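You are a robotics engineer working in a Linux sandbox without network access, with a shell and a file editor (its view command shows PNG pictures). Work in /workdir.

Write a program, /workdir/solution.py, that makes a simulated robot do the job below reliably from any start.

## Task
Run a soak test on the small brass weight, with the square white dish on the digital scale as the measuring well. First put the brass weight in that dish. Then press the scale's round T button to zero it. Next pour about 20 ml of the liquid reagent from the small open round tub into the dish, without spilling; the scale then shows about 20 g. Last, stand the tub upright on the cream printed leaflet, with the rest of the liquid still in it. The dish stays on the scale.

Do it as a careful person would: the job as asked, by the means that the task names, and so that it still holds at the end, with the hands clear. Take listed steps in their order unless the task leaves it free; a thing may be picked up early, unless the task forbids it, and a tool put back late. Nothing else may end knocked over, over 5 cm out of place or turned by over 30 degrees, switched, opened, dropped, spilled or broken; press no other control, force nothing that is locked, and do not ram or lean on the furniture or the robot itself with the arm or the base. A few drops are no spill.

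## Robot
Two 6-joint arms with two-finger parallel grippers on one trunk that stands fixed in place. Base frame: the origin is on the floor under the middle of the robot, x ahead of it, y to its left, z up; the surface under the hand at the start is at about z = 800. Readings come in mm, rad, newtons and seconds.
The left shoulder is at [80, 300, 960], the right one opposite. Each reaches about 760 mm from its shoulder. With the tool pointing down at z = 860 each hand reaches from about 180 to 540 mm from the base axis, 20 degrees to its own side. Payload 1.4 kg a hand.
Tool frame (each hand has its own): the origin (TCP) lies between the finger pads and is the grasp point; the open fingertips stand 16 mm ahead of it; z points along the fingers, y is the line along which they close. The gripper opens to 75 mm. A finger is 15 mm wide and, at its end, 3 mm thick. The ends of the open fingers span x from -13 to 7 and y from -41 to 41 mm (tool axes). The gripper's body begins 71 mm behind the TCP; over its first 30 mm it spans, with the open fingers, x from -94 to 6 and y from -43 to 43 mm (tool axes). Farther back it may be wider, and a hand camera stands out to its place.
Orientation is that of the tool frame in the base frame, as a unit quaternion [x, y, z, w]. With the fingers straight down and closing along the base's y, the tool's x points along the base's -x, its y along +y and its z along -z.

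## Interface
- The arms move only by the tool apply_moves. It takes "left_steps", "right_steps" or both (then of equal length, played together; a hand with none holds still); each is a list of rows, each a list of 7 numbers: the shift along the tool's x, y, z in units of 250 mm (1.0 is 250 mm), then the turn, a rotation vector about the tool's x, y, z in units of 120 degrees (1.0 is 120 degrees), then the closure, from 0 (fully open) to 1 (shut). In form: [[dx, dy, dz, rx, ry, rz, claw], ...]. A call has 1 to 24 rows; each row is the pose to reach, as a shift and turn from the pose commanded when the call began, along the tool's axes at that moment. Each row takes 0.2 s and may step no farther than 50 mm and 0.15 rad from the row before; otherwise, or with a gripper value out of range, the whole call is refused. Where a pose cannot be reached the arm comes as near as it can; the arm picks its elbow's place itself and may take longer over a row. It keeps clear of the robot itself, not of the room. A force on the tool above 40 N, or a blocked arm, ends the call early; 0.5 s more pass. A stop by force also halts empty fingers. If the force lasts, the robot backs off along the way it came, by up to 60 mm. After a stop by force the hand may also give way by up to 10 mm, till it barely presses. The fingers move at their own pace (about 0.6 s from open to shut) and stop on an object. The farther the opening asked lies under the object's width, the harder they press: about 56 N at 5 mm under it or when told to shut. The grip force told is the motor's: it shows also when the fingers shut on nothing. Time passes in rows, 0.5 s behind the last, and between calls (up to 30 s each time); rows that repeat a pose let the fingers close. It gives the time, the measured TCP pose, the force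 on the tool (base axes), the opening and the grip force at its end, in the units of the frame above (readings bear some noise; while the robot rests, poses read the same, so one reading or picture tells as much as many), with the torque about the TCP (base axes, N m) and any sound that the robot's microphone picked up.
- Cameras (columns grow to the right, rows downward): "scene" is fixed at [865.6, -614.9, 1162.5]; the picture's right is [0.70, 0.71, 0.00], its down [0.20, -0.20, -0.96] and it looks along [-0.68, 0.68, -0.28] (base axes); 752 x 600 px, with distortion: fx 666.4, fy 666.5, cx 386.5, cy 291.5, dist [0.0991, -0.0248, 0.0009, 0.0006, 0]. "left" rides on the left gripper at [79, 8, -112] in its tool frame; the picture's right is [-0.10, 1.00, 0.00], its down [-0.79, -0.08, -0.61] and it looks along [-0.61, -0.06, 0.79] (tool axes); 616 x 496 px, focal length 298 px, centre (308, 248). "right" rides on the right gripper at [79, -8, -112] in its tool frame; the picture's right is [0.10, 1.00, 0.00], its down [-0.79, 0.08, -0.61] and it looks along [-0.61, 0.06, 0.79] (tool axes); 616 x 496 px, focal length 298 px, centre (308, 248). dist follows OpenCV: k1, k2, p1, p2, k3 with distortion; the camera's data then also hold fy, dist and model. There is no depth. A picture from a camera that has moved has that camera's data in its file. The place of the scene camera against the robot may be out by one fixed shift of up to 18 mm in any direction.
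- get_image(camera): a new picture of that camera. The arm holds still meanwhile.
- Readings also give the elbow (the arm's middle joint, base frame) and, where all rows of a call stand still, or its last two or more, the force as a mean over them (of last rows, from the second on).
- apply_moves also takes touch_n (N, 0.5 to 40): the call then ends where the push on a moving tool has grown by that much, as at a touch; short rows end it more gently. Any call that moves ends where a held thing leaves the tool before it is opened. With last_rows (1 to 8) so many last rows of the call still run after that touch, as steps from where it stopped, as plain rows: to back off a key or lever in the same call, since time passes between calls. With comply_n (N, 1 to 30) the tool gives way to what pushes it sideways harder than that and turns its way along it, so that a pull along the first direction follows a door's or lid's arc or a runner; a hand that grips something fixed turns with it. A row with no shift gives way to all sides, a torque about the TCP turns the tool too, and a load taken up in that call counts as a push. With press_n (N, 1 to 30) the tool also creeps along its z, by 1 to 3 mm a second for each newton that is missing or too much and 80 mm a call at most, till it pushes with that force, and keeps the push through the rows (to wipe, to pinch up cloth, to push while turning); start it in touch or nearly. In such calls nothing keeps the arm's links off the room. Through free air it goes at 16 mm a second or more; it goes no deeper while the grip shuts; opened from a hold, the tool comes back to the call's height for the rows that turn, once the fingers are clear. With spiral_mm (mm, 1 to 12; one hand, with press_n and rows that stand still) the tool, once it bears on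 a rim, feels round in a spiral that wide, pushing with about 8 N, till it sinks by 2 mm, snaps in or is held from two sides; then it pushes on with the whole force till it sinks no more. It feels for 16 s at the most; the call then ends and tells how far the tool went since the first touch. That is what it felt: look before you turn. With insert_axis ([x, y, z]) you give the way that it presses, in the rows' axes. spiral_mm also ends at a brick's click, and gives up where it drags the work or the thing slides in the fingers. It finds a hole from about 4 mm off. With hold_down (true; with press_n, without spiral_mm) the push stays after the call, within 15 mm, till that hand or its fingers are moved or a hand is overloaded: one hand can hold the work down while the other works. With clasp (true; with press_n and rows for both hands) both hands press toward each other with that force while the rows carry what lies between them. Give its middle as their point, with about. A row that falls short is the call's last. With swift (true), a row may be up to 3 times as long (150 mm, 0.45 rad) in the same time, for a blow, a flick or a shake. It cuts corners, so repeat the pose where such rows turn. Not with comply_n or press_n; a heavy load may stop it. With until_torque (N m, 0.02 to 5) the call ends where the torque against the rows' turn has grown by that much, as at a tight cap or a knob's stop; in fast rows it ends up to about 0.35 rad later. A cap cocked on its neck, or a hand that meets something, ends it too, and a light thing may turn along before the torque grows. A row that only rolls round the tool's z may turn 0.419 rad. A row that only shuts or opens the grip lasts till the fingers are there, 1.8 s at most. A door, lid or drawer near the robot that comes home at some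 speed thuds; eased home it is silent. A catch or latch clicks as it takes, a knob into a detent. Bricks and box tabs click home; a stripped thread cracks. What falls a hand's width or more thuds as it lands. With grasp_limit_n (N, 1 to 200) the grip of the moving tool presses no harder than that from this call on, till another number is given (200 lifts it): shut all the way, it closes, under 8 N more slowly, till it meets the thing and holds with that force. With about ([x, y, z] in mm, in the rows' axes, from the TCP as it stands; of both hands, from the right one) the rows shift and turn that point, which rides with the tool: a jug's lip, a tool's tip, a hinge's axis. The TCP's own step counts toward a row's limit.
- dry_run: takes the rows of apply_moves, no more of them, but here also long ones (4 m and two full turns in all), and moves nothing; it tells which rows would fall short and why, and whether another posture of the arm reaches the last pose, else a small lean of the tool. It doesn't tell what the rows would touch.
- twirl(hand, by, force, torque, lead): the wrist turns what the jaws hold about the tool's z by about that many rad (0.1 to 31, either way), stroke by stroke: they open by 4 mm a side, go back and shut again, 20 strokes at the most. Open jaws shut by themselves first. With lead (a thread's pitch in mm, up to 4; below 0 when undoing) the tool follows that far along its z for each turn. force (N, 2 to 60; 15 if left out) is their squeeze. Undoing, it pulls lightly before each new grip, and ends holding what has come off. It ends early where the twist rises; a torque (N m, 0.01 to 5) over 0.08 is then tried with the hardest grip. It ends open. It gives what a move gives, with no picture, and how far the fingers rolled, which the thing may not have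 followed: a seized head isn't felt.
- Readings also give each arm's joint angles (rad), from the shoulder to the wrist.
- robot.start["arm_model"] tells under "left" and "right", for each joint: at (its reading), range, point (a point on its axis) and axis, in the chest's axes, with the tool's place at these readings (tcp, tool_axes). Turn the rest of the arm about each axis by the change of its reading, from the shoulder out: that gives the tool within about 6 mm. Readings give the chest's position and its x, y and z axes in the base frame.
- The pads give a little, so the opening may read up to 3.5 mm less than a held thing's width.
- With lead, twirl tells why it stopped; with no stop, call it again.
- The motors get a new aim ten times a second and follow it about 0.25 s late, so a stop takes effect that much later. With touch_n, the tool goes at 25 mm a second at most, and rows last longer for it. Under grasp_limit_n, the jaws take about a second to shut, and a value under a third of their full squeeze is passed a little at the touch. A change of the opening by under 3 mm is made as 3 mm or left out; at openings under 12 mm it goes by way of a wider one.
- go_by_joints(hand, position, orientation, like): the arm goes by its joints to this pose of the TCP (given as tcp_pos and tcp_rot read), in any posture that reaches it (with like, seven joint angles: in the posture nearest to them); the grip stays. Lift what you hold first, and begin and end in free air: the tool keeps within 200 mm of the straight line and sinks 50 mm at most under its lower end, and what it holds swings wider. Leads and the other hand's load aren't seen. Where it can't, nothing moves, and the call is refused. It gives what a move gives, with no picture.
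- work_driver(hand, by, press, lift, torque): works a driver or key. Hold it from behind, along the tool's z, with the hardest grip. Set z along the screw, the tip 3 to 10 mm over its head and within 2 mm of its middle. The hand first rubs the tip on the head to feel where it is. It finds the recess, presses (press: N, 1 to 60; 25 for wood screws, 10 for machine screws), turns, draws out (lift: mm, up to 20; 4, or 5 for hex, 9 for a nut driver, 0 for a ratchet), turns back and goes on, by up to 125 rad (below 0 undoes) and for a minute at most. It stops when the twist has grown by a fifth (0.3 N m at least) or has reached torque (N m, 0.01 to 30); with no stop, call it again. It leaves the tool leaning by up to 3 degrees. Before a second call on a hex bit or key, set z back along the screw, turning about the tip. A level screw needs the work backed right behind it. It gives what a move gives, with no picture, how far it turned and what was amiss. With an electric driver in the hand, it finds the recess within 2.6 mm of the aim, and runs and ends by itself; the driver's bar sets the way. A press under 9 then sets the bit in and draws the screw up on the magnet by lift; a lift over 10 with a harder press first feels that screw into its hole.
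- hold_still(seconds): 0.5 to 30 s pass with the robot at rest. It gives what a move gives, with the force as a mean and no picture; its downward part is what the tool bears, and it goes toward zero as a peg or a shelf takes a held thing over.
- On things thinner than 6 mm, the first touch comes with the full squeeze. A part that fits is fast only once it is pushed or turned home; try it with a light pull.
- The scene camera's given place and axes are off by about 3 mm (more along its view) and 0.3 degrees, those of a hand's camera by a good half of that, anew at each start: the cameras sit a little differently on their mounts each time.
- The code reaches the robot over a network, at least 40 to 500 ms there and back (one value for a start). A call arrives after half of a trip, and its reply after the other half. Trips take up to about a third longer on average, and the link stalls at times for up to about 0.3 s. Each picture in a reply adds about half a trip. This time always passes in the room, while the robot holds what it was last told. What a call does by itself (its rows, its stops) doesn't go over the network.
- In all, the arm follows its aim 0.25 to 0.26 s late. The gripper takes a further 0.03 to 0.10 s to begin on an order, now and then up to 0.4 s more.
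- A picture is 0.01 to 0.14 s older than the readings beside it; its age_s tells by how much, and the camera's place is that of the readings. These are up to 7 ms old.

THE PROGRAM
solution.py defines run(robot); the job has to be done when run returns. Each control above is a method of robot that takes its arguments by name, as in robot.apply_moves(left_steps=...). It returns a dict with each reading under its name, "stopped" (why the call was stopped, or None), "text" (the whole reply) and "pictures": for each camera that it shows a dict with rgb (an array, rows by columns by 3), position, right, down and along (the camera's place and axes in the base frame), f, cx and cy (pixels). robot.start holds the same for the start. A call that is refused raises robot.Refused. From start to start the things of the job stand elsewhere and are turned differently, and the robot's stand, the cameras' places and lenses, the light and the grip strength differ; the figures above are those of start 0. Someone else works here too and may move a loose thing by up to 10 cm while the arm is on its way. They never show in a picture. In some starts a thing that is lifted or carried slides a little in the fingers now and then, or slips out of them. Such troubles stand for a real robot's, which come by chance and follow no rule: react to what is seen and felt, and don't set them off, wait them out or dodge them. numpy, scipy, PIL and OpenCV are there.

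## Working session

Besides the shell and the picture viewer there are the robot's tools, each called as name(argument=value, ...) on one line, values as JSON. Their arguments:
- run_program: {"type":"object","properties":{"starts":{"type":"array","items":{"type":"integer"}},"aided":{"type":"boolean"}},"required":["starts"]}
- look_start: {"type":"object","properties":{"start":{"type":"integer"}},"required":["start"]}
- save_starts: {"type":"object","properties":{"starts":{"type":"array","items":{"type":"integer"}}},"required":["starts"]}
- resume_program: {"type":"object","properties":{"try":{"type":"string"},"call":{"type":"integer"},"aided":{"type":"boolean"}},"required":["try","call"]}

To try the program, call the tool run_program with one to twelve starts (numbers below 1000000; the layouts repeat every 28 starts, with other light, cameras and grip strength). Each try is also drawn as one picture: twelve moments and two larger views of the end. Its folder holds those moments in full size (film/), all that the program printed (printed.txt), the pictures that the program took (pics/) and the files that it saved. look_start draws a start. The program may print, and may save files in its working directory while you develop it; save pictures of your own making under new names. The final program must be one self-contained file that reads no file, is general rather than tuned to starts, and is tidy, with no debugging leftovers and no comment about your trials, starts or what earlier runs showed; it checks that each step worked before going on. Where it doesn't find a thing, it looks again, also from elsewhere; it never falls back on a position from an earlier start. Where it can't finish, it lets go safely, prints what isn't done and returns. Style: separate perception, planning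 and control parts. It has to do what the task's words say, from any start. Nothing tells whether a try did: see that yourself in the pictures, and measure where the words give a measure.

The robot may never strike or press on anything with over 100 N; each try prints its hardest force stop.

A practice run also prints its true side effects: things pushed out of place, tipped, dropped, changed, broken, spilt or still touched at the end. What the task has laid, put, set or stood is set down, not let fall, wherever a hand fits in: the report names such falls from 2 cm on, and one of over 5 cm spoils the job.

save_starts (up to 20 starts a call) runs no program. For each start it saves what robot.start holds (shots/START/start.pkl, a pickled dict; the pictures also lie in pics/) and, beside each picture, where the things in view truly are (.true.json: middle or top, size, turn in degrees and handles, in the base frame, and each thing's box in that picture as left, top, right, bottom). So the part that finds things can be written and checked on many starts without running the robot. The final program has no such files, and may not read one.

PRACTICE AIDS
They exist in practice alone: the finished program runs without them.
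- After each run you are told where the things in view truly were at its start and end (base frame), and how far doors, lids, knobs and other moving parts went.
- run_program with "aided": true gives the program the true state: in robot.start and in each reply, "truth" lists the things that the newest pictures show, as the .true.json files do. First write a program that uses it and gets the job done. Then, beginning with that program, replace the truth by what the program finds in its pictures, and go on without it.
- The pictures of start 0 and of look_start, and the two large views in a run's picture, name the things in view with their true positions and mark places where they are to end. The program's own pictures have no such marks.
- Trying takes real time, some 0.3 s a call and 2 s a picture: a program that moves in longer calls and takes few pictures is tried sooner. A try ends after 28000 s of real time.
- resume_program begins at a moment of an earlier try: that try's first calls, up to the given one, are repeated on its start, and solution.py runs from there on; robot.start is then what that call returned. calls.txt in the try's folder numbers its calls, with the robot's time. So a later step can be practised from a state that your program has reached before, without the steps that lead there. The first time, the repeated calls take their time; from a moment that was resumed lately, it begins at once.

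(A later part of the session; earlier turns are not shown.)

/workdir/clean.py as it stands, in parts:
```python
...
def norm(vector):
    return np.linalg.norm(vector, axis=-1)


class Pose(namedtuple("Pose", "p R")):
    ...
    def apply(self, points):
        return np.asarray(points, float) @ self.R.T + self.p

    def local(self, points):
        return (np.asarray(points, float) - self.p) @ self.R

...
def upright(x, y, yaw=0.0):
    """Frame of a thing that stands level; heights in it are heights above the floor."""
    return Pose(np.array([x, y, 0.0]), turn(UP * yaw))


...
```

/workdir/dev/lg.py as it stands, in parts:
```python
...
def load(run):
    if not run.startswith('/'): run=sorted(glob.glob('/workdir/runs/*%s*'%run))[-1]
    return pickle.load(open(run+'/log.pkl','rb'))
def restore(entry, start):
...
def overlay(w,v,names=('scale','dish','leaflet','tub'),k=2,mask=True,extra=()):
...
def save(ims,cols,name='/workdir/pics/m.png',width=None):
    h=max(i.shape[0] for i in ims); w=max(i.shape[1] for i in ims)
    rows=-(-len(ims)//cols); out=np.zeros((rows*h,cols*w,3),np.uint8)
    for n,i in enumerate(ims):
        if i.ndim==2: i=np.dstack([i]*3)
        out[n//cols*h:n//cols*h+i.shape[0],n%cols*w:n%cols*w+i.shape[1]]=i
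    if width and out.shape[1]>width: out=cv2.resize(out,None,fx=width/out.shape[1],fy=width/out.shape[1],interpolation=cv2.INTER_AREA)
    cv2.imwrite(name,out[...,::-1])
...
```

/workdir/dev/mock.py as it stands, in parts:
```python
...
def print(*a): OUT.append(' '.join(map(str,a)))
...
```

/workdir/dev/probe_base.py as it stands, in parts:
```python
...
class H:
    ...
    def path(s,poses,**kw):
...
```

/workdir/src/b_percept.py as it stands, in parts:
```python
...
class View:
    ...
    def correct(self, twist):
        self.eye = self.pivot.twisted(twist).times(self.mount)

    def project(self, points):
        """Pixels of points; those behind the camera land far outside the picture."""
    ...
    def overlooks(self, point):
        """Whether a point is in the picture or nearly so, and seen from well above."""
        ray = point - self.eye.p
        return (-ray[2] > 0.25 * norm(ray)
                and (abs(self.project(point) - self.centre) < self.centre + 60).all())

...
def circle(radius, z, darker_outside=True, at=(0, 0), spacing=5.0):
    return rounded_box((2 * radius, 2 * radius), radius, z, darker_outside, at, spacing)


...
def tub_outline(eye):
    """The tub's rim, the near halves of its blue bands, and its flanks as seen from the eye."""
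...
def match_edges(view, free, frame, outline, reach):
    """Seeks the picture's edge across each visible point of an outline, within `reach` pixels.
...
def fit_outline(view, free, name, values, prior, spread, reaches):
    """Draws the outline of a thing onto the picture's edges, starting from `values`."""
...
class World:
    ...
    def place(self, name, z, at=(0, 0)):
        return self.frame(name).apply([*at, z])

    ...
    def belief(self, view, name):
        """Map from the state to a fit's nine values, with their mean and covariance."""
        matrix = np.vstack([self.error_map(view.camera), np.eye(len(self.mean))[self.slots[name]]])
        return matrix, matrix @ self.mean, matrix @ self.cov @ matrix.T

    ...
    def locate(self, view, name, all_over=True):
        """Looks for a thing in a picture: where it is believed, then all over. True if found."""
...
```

```bash
cd /workdir; for r in 201 210 204; do echo == $r; grep -B9 -A3 -m1 "PRINT Trying" runs/017_start$r/debug.txt | grep -v "TEXT chest" | sed -e 's/  */ /g' -e 's/ err .*//' | cut -c1-130; done; echo == 205; grep -v "TEXT chest" runs/017_start205/debug.txt | grep -B16 -A12 -m1 "PRINT Trying" | sed -e 's/  */ /g' | cut -c1-150; grep -h TEXT runs/017*/debug.txt | grep -v "TEXT chest position[^|]*| chest axes[^|]*$" | cut -c1-200 | sort | uniq -c | head
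```

```text
== 201
 view right 4
 saw right scale 0.96/0.63 [ 498.8 -152.3]
 saw right leaflet 1.00/0.48 [640.1 86.1]
 saw right weight 1.00/1.00 [ 269.4 -329.4]
 weight hand right 14.999999999999998
27.6 move right [ 264.8 -330.4 861.6] left [-0.7 1.6 0.5] [ 0.4 -0.3 0.6] w 40.0 q3 2.50 F [-0.5, 1.3, 2.1]
 view right 5
PRINT Trying to put the weight in the dish: the weight is not where it was.
31.0 move right [ 265.5 -332. 931.1] left [-0.4 -0.6 -0.2] [-0.4 0.5 -0.3] w 40.0 q3 2.29 F [0.2, -0.9, -2.5]
== 210
 saw right scale 0.84/0.60 [ 493.7 -151.9]
 saw right dish 0.97/0.45 [ 514.3 -152. ]
 saw right weight 1.00/1.00 [ 402.6 -402. ]
 weight hand right 14.999999999999998
34.6 move right [ 398.2 -400.6 861.6] left [-1.5 0.7 -4.2] [ 0.3 0.9 -0.1] w 40.1 q3 1.93 F [-3.4, 0.9, 1.6]
 view right 8
 saw right weight 1.00/1.00 [ 442.2 -491.9]
PRINT Trying to put the weight in the dish: the weight is not where it was.
37.7 move right [ 399.7 -401.3 935.8] left [0.5 0. 1. ] [-0.1 -0.7 0. ] w 40.1 q3 1.73 F [0.4, -0.3, -1.8]
== 204
132.5 move left [514.9 -0.5 902.7] left [ 1. -0.3 0.5] [-0. -0.2 0.1] w 64.2 q3 1.56 F [-3.8, 4.1, -1.3]
 view right 32
 saw right scale 0.91/0.81 [491.9 -56.8]
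 read 0 0.83 0.52
136.8 move left [495.2 4.2 898.2] left [ 2.7 -3.3 11.5] [-1.5 -1.1 -0.6] w 64.2 q3 1.80 F [3.1, -2.5, -2.4]
138.1 move left [491.3 4.4 896.3] left [-1. -0.3 -0.4] [-0.1 -0.2 0.1] w 64.2 q3 1.84 F [3.2, -1.4, -2.2]
PRINT Trying to pour 20 g into the dish: the display cannot be followed.
142.6 move right [ 306.3 -343.4 1050. ] left [-1.1 -1.2 4.4] [-0.6 -0.9 -1. ] w 0.0 q3 1.62 F [-1.2, 0.9, -2.5]
 view left 34
== 205
110.0 move right [ 289.8 -107.1 1080. ] left [ 2. 1.5 -1.6] [-0.1 0.1 0.3] w 0.0 q3 1.55 F [-1.3, -1.5, -2.7]
 view right 21
 saw right scale 1.00/0.91 [500.5 -51.3] err [ 6.2 -7.2 -9.2] [-4.1 1.9 -0.1]
 saw right dish 1.00/1.00 [520.5 -51.2] err [ 6.4 -7.1 -9.2] [-4.1 1.9 -0.1]
 saw right leaflet 1.00/0.68 [640.9 188.2] err [ 6.1 -7.3 -9.3] [-4.1 1.9 0. ]
 saw right tub 0.85/1.00 [302.2 125.9] err [ 6. -7.2 -9.5] [-4.1 1.9 0. ]
114.3 move right [ 306.2 -343.3 1050. ] left [-2.1 0.4 -0.5] [-0.1 0.2 -0.3] w 0.0 q3 1.63 F [-2.1, 1.2, -2.6]
117.6 move left [284.8 128.5 929.4] left [-0.7 -0. -1.3] [-0.1 -0.4 0.5] w 75.0 q3 2.10 F [0.5, 0.1, 0.8]
 view left 22
 saw left scale 0.85/0.50 [500.4 -51.3] err [ -1.9 -11.7 7.6] [-2.6 -3.5 -1.9]
 saw left dish 0.88/1.00 [520.4 -51.1] err [ -1.7 -11.7 7.7] [-2.6 -3.5 -1.9]
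 saw left leaflet 0.95/0.64 [641. 188.2] err [ -2. -11.7 7.6] [-2.7 -3.5 -1.9]
121.0 move left [286. 119.6 929.4] left [-0.3 -0.7 1.1] [ 0.4 -0.1 0. ] w 75.0 q3 2.08 F [-2.0, 1.7, -1.0]
 view left 23
 saw left scale 1.00/0.56 [500.6 -51.3] err [ -3.7 -12.2 6.8] [-2.6 -2.9 -1.8]
 saw left leaflet 0.98/0.51 [641.3 188.2] err [ -3.8 -12. 6.9] [-2.6 -2.9 -1.8]
PRINT Trying to pour 20 g into the dish: the left camera does not find the tub.
125.1 move left [ 306.2 343.5 1050. ] left [-0.1 -3.2 1.9] [-0.4 -0.2 -0.3] w 75.0 q3 1.58 F [-2.2, -1.8, -2.4]
 view scene 24
 saw scene scale 0.97/1.00 [500.7 -51.1] err [ 1. -6.5 -5.9] [-0. 0. -0.2]
 saw scene dish 1.00/1.00 [520.8 -51. ] err [ 1. -6.5 -5.5] [-0. 0. -0.2]
 saw scene leaflet 1.00/0.87 [641.3 188.4] err [ 1. -6.4 -5.6] [-0.1 0. -0.2]
 saw scene tub 0.98/1.00 [302.4 125.1] err [ 0.9 -6.4 -5.6] [-0.1 0. -0.2]
 pour (array([518.8, -43.4, 865. ]), -14.999999999999998, -62.0)
130.3 move left [443.3 -2. 981.5] left [ 4.1 3.9 -4. ] [ 0.4 -0.3 0.1] w 75.0 q3 1.16 F [-4.3, 3.2, -1.9]
 view left 25
 saw left scale 0.94/0.76 [500.8 -51.3] err [-3.2 -9.9 9.1] [-2.2 -3.6 -2. ]
 saw left dish 0.97/1.00 [520.9 -51.2] err [-3.1 -9.8 8.9] [-2.2 -3.7 -2. ]
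 saw left leaflet 1.00/0.33 [641.6 188.1] err [ -3.3 -10. 8.9] [-2.2 -3.7 -1.9]
      1    TEXT chest position: [-0.0, -0.0, 960.1] | chest axes: [[1.0, 0.0, 0.0002], [0.0, 1.0, -0.0001], [-0.0002, 0.0001, 1.0]] | heard: click
      1    TEXT chest position: [-0.0, -0.1, 960.0] | chest axes: [[1.0, 0.0, 0.0002], [0.0, 1.0, -0.0001], [-0.0002, 0.0001, 1.0]] | heard: click
      1    TEXT chest position: [-0.1, -0.0, 960.1] | chest axes: [[1.0, 0.0, 0.0002], [0.0, 1.0, 0.0], [-0.0002, 0.0, 1.0]] | heard: click
      1    TEXT chest position: [-0.1, -0.2, 960.1] | chest axes: [[1.0, 0.0, 0.0001], [0.0, 1.0, 0.0], [-0.0001, 0.0, 1.0]] | heard: click
      1    TEXT chest position: [-0.1, 0.1, 960.0] | chest axes: [[1.0, 0.0, 0.0002], [0.0, 1.0, 0.0], [-0.0002, 0.0, 1.0]] | heard: click
      1    TEXT chest position: [-0.2, 0.1, 960.0] | chest axes: [[1.0, 0.0, 0.0002], [0.0, 1.0, -0.0001], [-0.0002, 0.0001, 1.0]] | heard: click
      1    TEXT chest position: [-0.4, 0.3, 959.9] | chest axes: [[1.0, 0.0, 0.0002], [0.0, 1.0, -0.0001], [-0.0002, 0.0001, 1.0]] | heard: click
      1    TEXT chest position: [0.1, 0.3, 960.0] | chest axes: [[1.0, 0.0, 0.0001], [0.0, 1.0, 0.0], [-0.0001, 0.0, 1.0]] | heard: click
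```

```bash
cd /workdir; python3 - <<'E'
import sys; sys.path.insert(0,'dev')
from lg import *
ims=[]
for run,idx in (('017_start205',[22,23]),('017_start201',[5]),('017_start204',[32])):
    log,start=load(run)
    for i in idx:
        w,v,rd=restore(log[i],start)
        for n in ('scale','leaflet'): w.locate(v,n,all_over=False)
        ims.append(overlay(w,v))
save(ims,2,width=1800)
E
grep -n "weight" runs/017_start201/debug.txt | cut -c1-100 | head -20;  grep -A12 "PRINT Trying" runs/017_start210/debug.txt | grep -v TEXT | cut -c1-100
```

```text
6:   saw scene weight 1.00/1.00 [ 273.7 -331.9] err [-0.   0.  -9.8] [-0.2 -0.1 -0. ]
39:   saw right weight 1.00/1.00 [ 269.4 -329.4] err [-6.1 -1.3  3.6] [-1.1  2.2 -1.2]
40:   weight hand right 14.999999999999998
45:PRINT Trying to put the weight in the dish: the weight is not where it was.
63:   saw right weight 1.00/1.00 [ 337.4 -362.4] err [-5.8 -1.3  3.7] [-1.   2.3 -1.1]
64:   weight hand right 14.999999999999998
69:   saw right weight 1.00/1.00 [ 337.1 -362.6] err [-6.5 -0.7  3.2] [-0.6  2.4 -1.2]
73:   saw right weight 1.00/1.00 [ 337.3 -362.5] err [-6.6 -0.9  3. ] [-0.6  2.4 -1.3]
83:   saw right weight 1.00/1.00 [ 336.7 -361.3] err [-5.5 -0.2  0.4] [-0.5  2.4 -1.3]
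93:   saw right weight 1.00/1.00 [ 336.3 -361. ] err [-5.   0.3 -0.5] [-0.5  2.4 -1.2]
121:   saw right weight 1.00/1.00 [ 511.8 -153. ] err [-3.9 -7.3 -0.7] [-2.1  2.1 -1.5]
PRINT Trying to put the weight in the dish: the weight is not where it was.
37.7 move right [ 399.7 -401.3  935.8] left [0.5 0.  1. ] [-0.1 -0.7  0. ] w 40.1 q3 1.73 F [0.4, -0
40.0 move right [ 306.2 -343.6 1050. ] left [-0.3  0.5 -0.4] [-0.1  0.2  0.5] w 40.1 q3 1.61 F [0.8,
43.0 move right [ 453.3 -163.4  994.9] left [ 1.  -1.4 -2.8] [-0.   0.2 -0.2] w 40.1 q3 1.34 F [-2.8
  view right 9
   saw right scale 0.98/0.73 [ 494.  -151.7] err [-4.3 -3.3 -2.8] [-1.3  1.9 -0.3]
   saw right dish 0.95/1.00 [ 514.3 -151.9] err [-4.1 -3.5 -3. ] [-1.2  1.9 -0.3]
   saw right leaflet 1.00/0.69 [634.1  86.3] err [-4.  -2.9 -3. ] [-1.4  1.9 -0.5]
47.0 move right [ 432.  -478.4  929.4] left [2.2 0.8 1.9] [ 0.3 -0.1 -0.2] w 40.1 q3 1.62 F [-3.1, 3
```

View /workdir/pics/m.png

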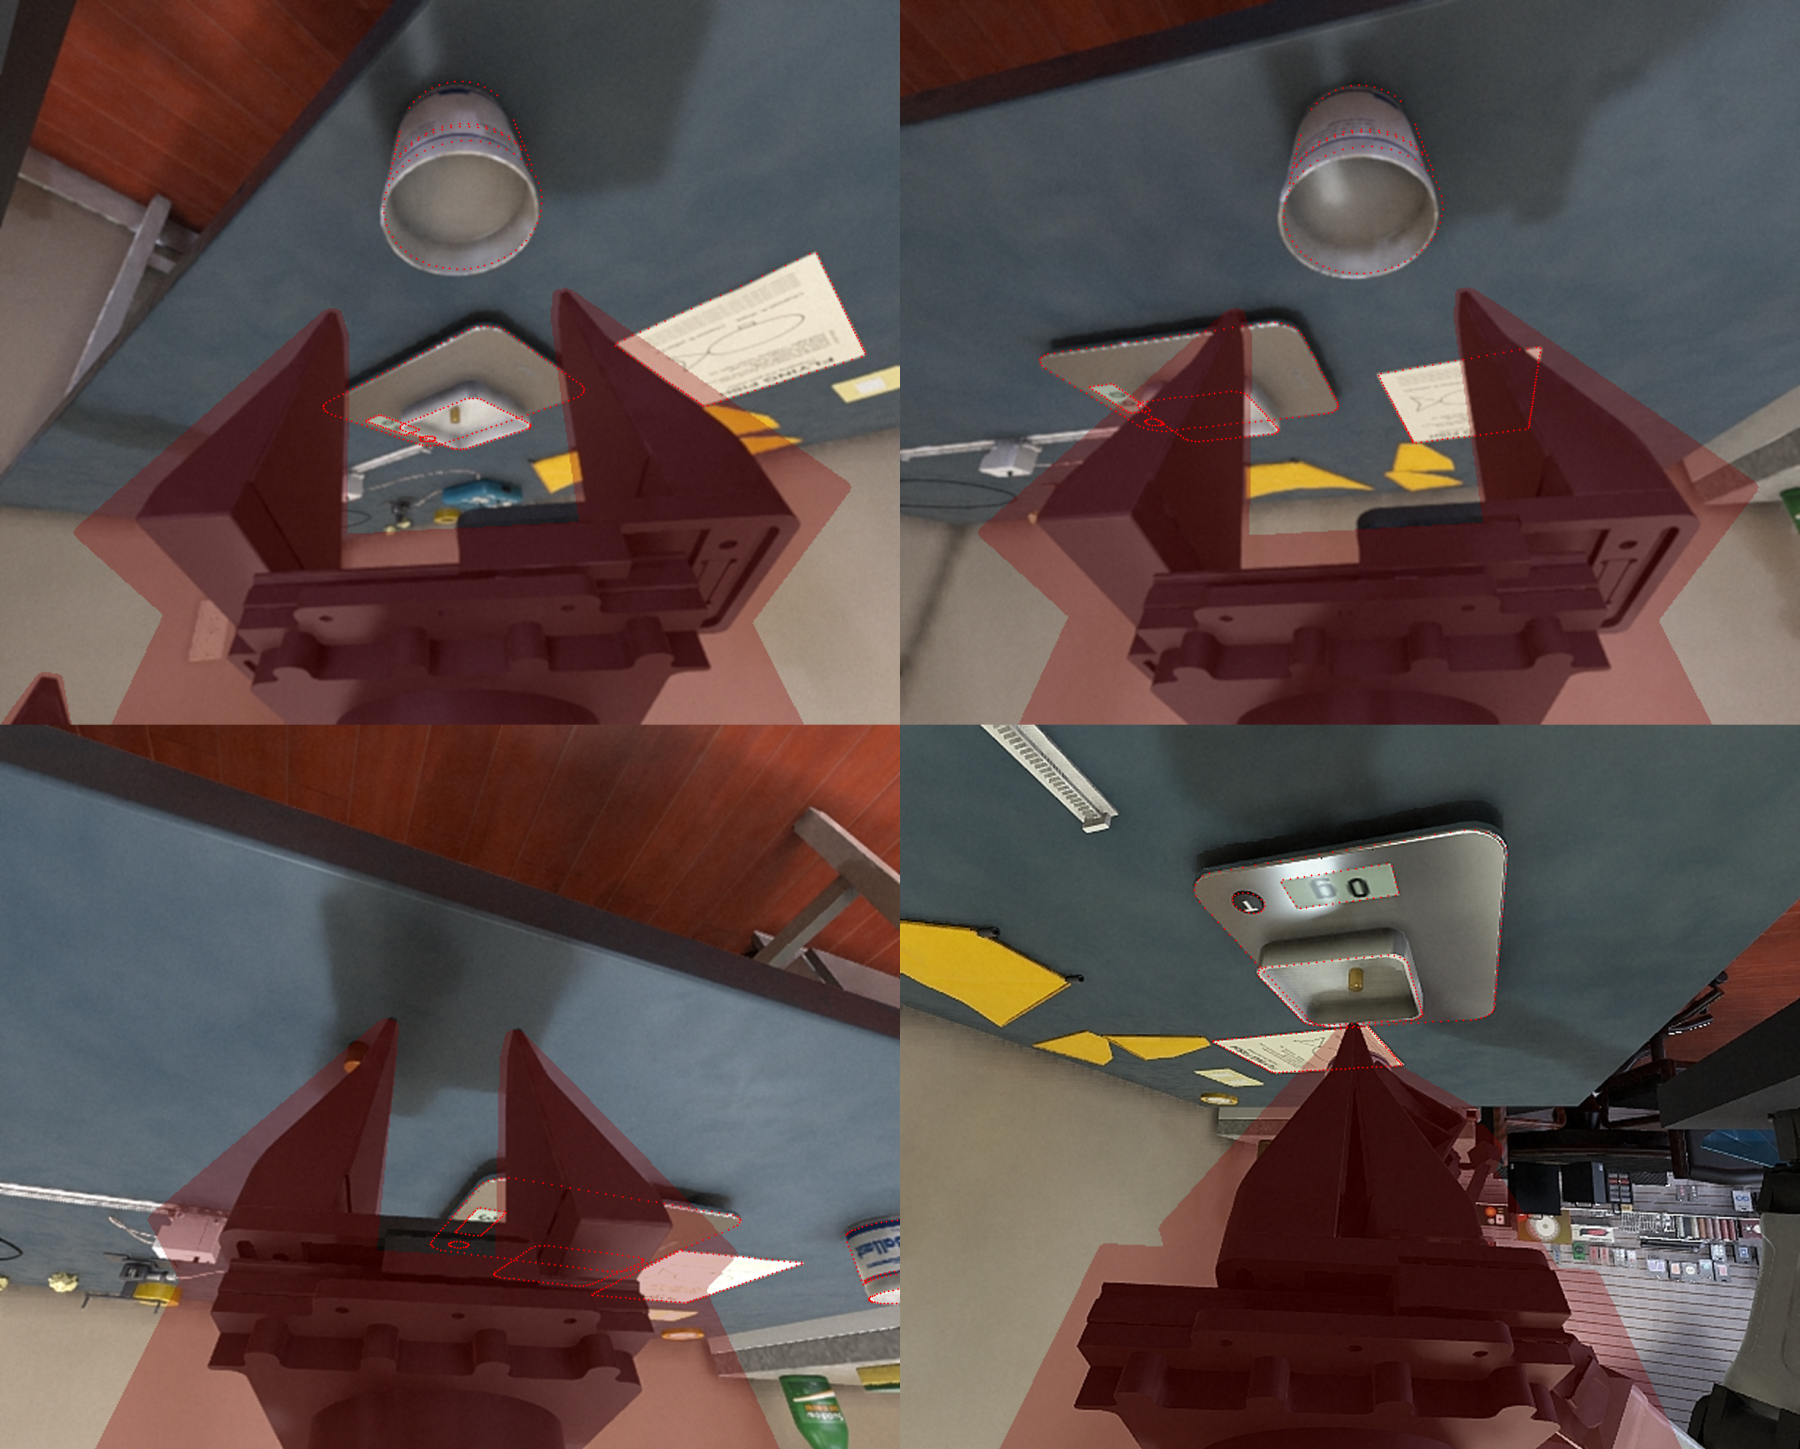

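```bash
cd /workdir/dev; cat > tub_parts.py <<'E'
from lg import *
import os,collections
R=collections.defaultdict(list)
rows=[]
for run in sorted(glob.glob('/workdir/runs/01[237]*')):
    if run[-12:] in('013_start204','013_start205','013_start201'): continue
    log,start=load(run)
    for i,e in enumerate(log):
        if e[0]!='view' or e[1]=='scene' or 'tub' not in e[3]['known']: continue
        w,v,rd=restore(e,start)
        if S.norm(w.place('tub',830)-v.eye.p)>330 or not v.overlooks(w.place('tub',830)): continue
        for n in ('scale','dish','leaflet'): w.locate(v,n,all_over=False)
        _,prior,spread=w.belief(v,'tub')
        fits=[S.fit_outline(v,v.free,'tub',prior,prior,spread,r) for r in ((4,3,2,2),(14,10,6,4,3,2,2))]
        fits=[f for f in fits if f]
        if not fits: continue
        f=max(fits,key=lambda f:f.share)
        if f.seen<.5: continue
        v.correct(f.values[:6]); fr=S.upright(*f.values[6:]); o=S.tub_outline(fr.local(v.eye.p))
        seen,nrm,off,st=S.match_edges(v,v.free,fr,o,2); z=(o[seen,2]-800).round(1); P=fr.apply(o[seen,:3])
        good=(abs(off)<np.maximum(1,.6*298/S.norm(P-v.eye.p)))&(st>.3)
        parts={'rim':z==57,'low':z==5.8,'b44':z==44.4,'b46':z==46.3,'flank':o[seen,5]>.5}
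        ray=w.place('tub',830)-v.eye.p
        print(os.path.basename(run),i,'d %.0f el %.0f'%(S.norm(ray),np.degrees(np.arcsin(-ray[2]/S.norm(ray)))),'share %.2f'%f.share,' '.join('%s %d/%d'%(k,good[m].sum(),m.sum()) for k,m in parts.items()))
E
python3 tub_parts.py | awk '$8<0.86' | head -70
```

```text
012_start129 104 d 272 el 35 share 0.84 rim 49/60 low 18/19 b44 22/22 b46 19/22 flank 14/22
012_start132 129 d 221 el 44 share 0.76 rim 40/60 low 13/17 b44 20/20 b46 20/20 flank 12/22
012_start150 101 d 223 el 44 share 0.78 rim 36/60 low 16/17 b44 18/19 b46 19/19 flank 17/22
013_start200 110 d 225 el 34 share 0.82 rim 50/60 low 18/18 b44 21/21 b46 21/21 flank 7/22
013_start202 99 d 221 el 35 share 0.85 rim 50/60 low 18/18 b44 21/21 b46 21/21 flank 10/22
013_start203 17 d 214 el 53 share 0.78 rim 56/60 low 10/14 b44 15/18 b46 0/18 flank 21/22
013_start203 138 d 222 el 34 share 0.78 rim 45/60 low 15/18 b44 21/21 b46 19/21 flank 11/22
013_start206 16 d 216 el 53 share 0.77 rim 57/60 low 5/14 b44 17/17 b46 2/18 flank 19/22
013_start206 90 d 225 el 44 share 0.77 rim 37/60 low 15/17 b44 18/19 b46 19/19 flank 15/22
013_start207 16 d 213 el 53 share 0.76 rim 58/60 low 4/14 b44 16/18 b46 0/18 flank 22/22
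013_start207 97 d 222 el 34 share 0.80 rim 42/60 low 18/18 b44 21/21 b46 20/21 flank 12/22
017_start201 106 d 223 el 34 share 0.83 rim 47/60 low 18/18 b44 21/21 b46 21/21 flank 11/22
017_start204 109 d 224 el 44 share 0.68 rim 27/60 low 17/17 b44 20/20 b46 20/20 flank 10/22
017_start204 110 d 217 el 30 share 0.78 rim 39/60 low 19/19 b44 22/22 b46 21/22 flank 13/22
017_start205 16 d 213 el 53 share 0.68 rim 48/60 low 5/14 b44 14/17 b46 0/17 flank 22/22
017_start205 17 d 217 el 53 share 0.52 rim 30/60 low 6/15 b44 13/17 b46 7/17 flank 14/22
017_start205 22 d 217 el 53 share 0.60 rim 34/60 low 5/14 b44 12/17 b46 4/17 flank 22/22
017_start205 23 d 216 el 53 share 0.58 rim 33/60 low 8/15 b44 15/17 b46 10/17 flank 12/22
017_start205 26 d 216 el 53 share 0.61 rim 34/60 low 5/14 b44 13/17 b46 5/17 flank 22/22
017_start205 27 d 215 el 53 share 0.65 rim 33/60 low 6/14 b44 13/17 b46 12/18 flank 18/22
017_start205 32 d 216 el 52 share 0.62 rim 36/60 low 5/14 b44 14/17 b46 5/18 flank 22/22
017_start205 33 d 218 el 53 share 0.64 rim 37/60 low 4/14 b44 14/17 b46 11/17 flank 16/22
017_start205 36 d 216 el 53 share 0.70 rim 42/60 low 6/14 b44 14/17 b46 7/17 flank 22/22
017_start205 37 d 216 el 53 share 0.55 rim 28/60 low 7/14 b44 14/18 b46 9/18 flank 14/22
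017_start205 42 d 218 el 53 share 0.61 rim 39/60 low 5/14 b44 13/17 b46 3/17 flank 22/22
017_start205 43 d 217 el 53 share 0.55 rim 30/60 low 7/14 b44 14/17 b46 9/17 flank 11/22
017_start205 48 d 214 el 53 share 0.75 rim 51/60 low 6/14 b44 13/17 b46 7/17 flank 22/22
017_start205 120 d 225 el 34 share 0.76 rim 42/60 low 16/18 b44 21/21 b46 19/21 flank 10/22
017_start208 9 d 286 el 38 share 0.85 rim 33/49 low 16/18 b44 20/21 b46 21/21 flank 21/22
017_start209 102 d 219 el 43 share 0.14 rim 2/60 low 9/17 b44 0/20 b46 0/20 flank 7/22
017_start209 103 d 218 el 31 share 0.80 rim 42/60 low 19/19 b44 21/21 b46 20/21 flank 12/22
017_start210 112 d 225 el 34 share 0.81 rim 50/60 low 16/18 b44 21/21 b46 19/21 flank 10/22
017_start211 88 d 222 el 34 share 0.85 rim 50/60 low 18/18 b44 21/21 b46 21/21 flank 12/22
017_start212 97 d 221 el 34 share 0.82 rim 46/60 low 18/18 b44 21/21 b46 20/21 flank 11/22
```

```bash
cd /workdir/dev; cat > tub_zoom.py <<'E'
from lg import *
ims=[]
for run,i in (('017_start205',22),('017_start205',43),('017_start204',109),('017_start209',102),('013_start207',16),('017_start205',120)):
    log,start=load(run); w,v,rd=restore(log[i],start)
    for n in ('scale','dish','leaflet'): w.locate(v,n,all_over=False)
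    _,prior,spread=w.belief(v,'tub')
    f=max([S.fit_outline(v,v.free,'tub',prior,prior,spread,r) for r in ((4,3,2,2),(14,10,6,4,3,2,2))],key=lambda f:f.share)
    v.correct(f.values[:6]); fr=S.upright(*f.values[6:]); o=S.tub_outline(fr.local(v.eye.p))
    seen,nrm,off,st=S.match_edges(v,v.free,fr,o,2); P=fr.apply(o[seen,:3]); good=(abs(off)<np.maximum(1,.6*298/S.norm(P-v.eye.p)))&(st>.3)
    c=v.project(fr.apply([0,0,835])).astype(int); x0,y0=max(c[0]-75,0),max(c[1]-80,0); k=4
    im=cv2.resize(v.rgb[y0:y0+160,x0:x0+150],None,fx=k,fy=k,interpolation=cv2.INTER_CUBIC)
    for p,g,s in zip(v.project(P),good,st): cv2.circle(im,tuple(np.round((p-[x0,y0]+.5)*k-.5).astype(int).tolist()),2,(0,200,0) if g else (255,0,0) if s>.3 else (255,200,0),-1)
    ims.append(im)
save(ims,3)
E
python3 tub_zoom.py
```

```text
(no output)
```

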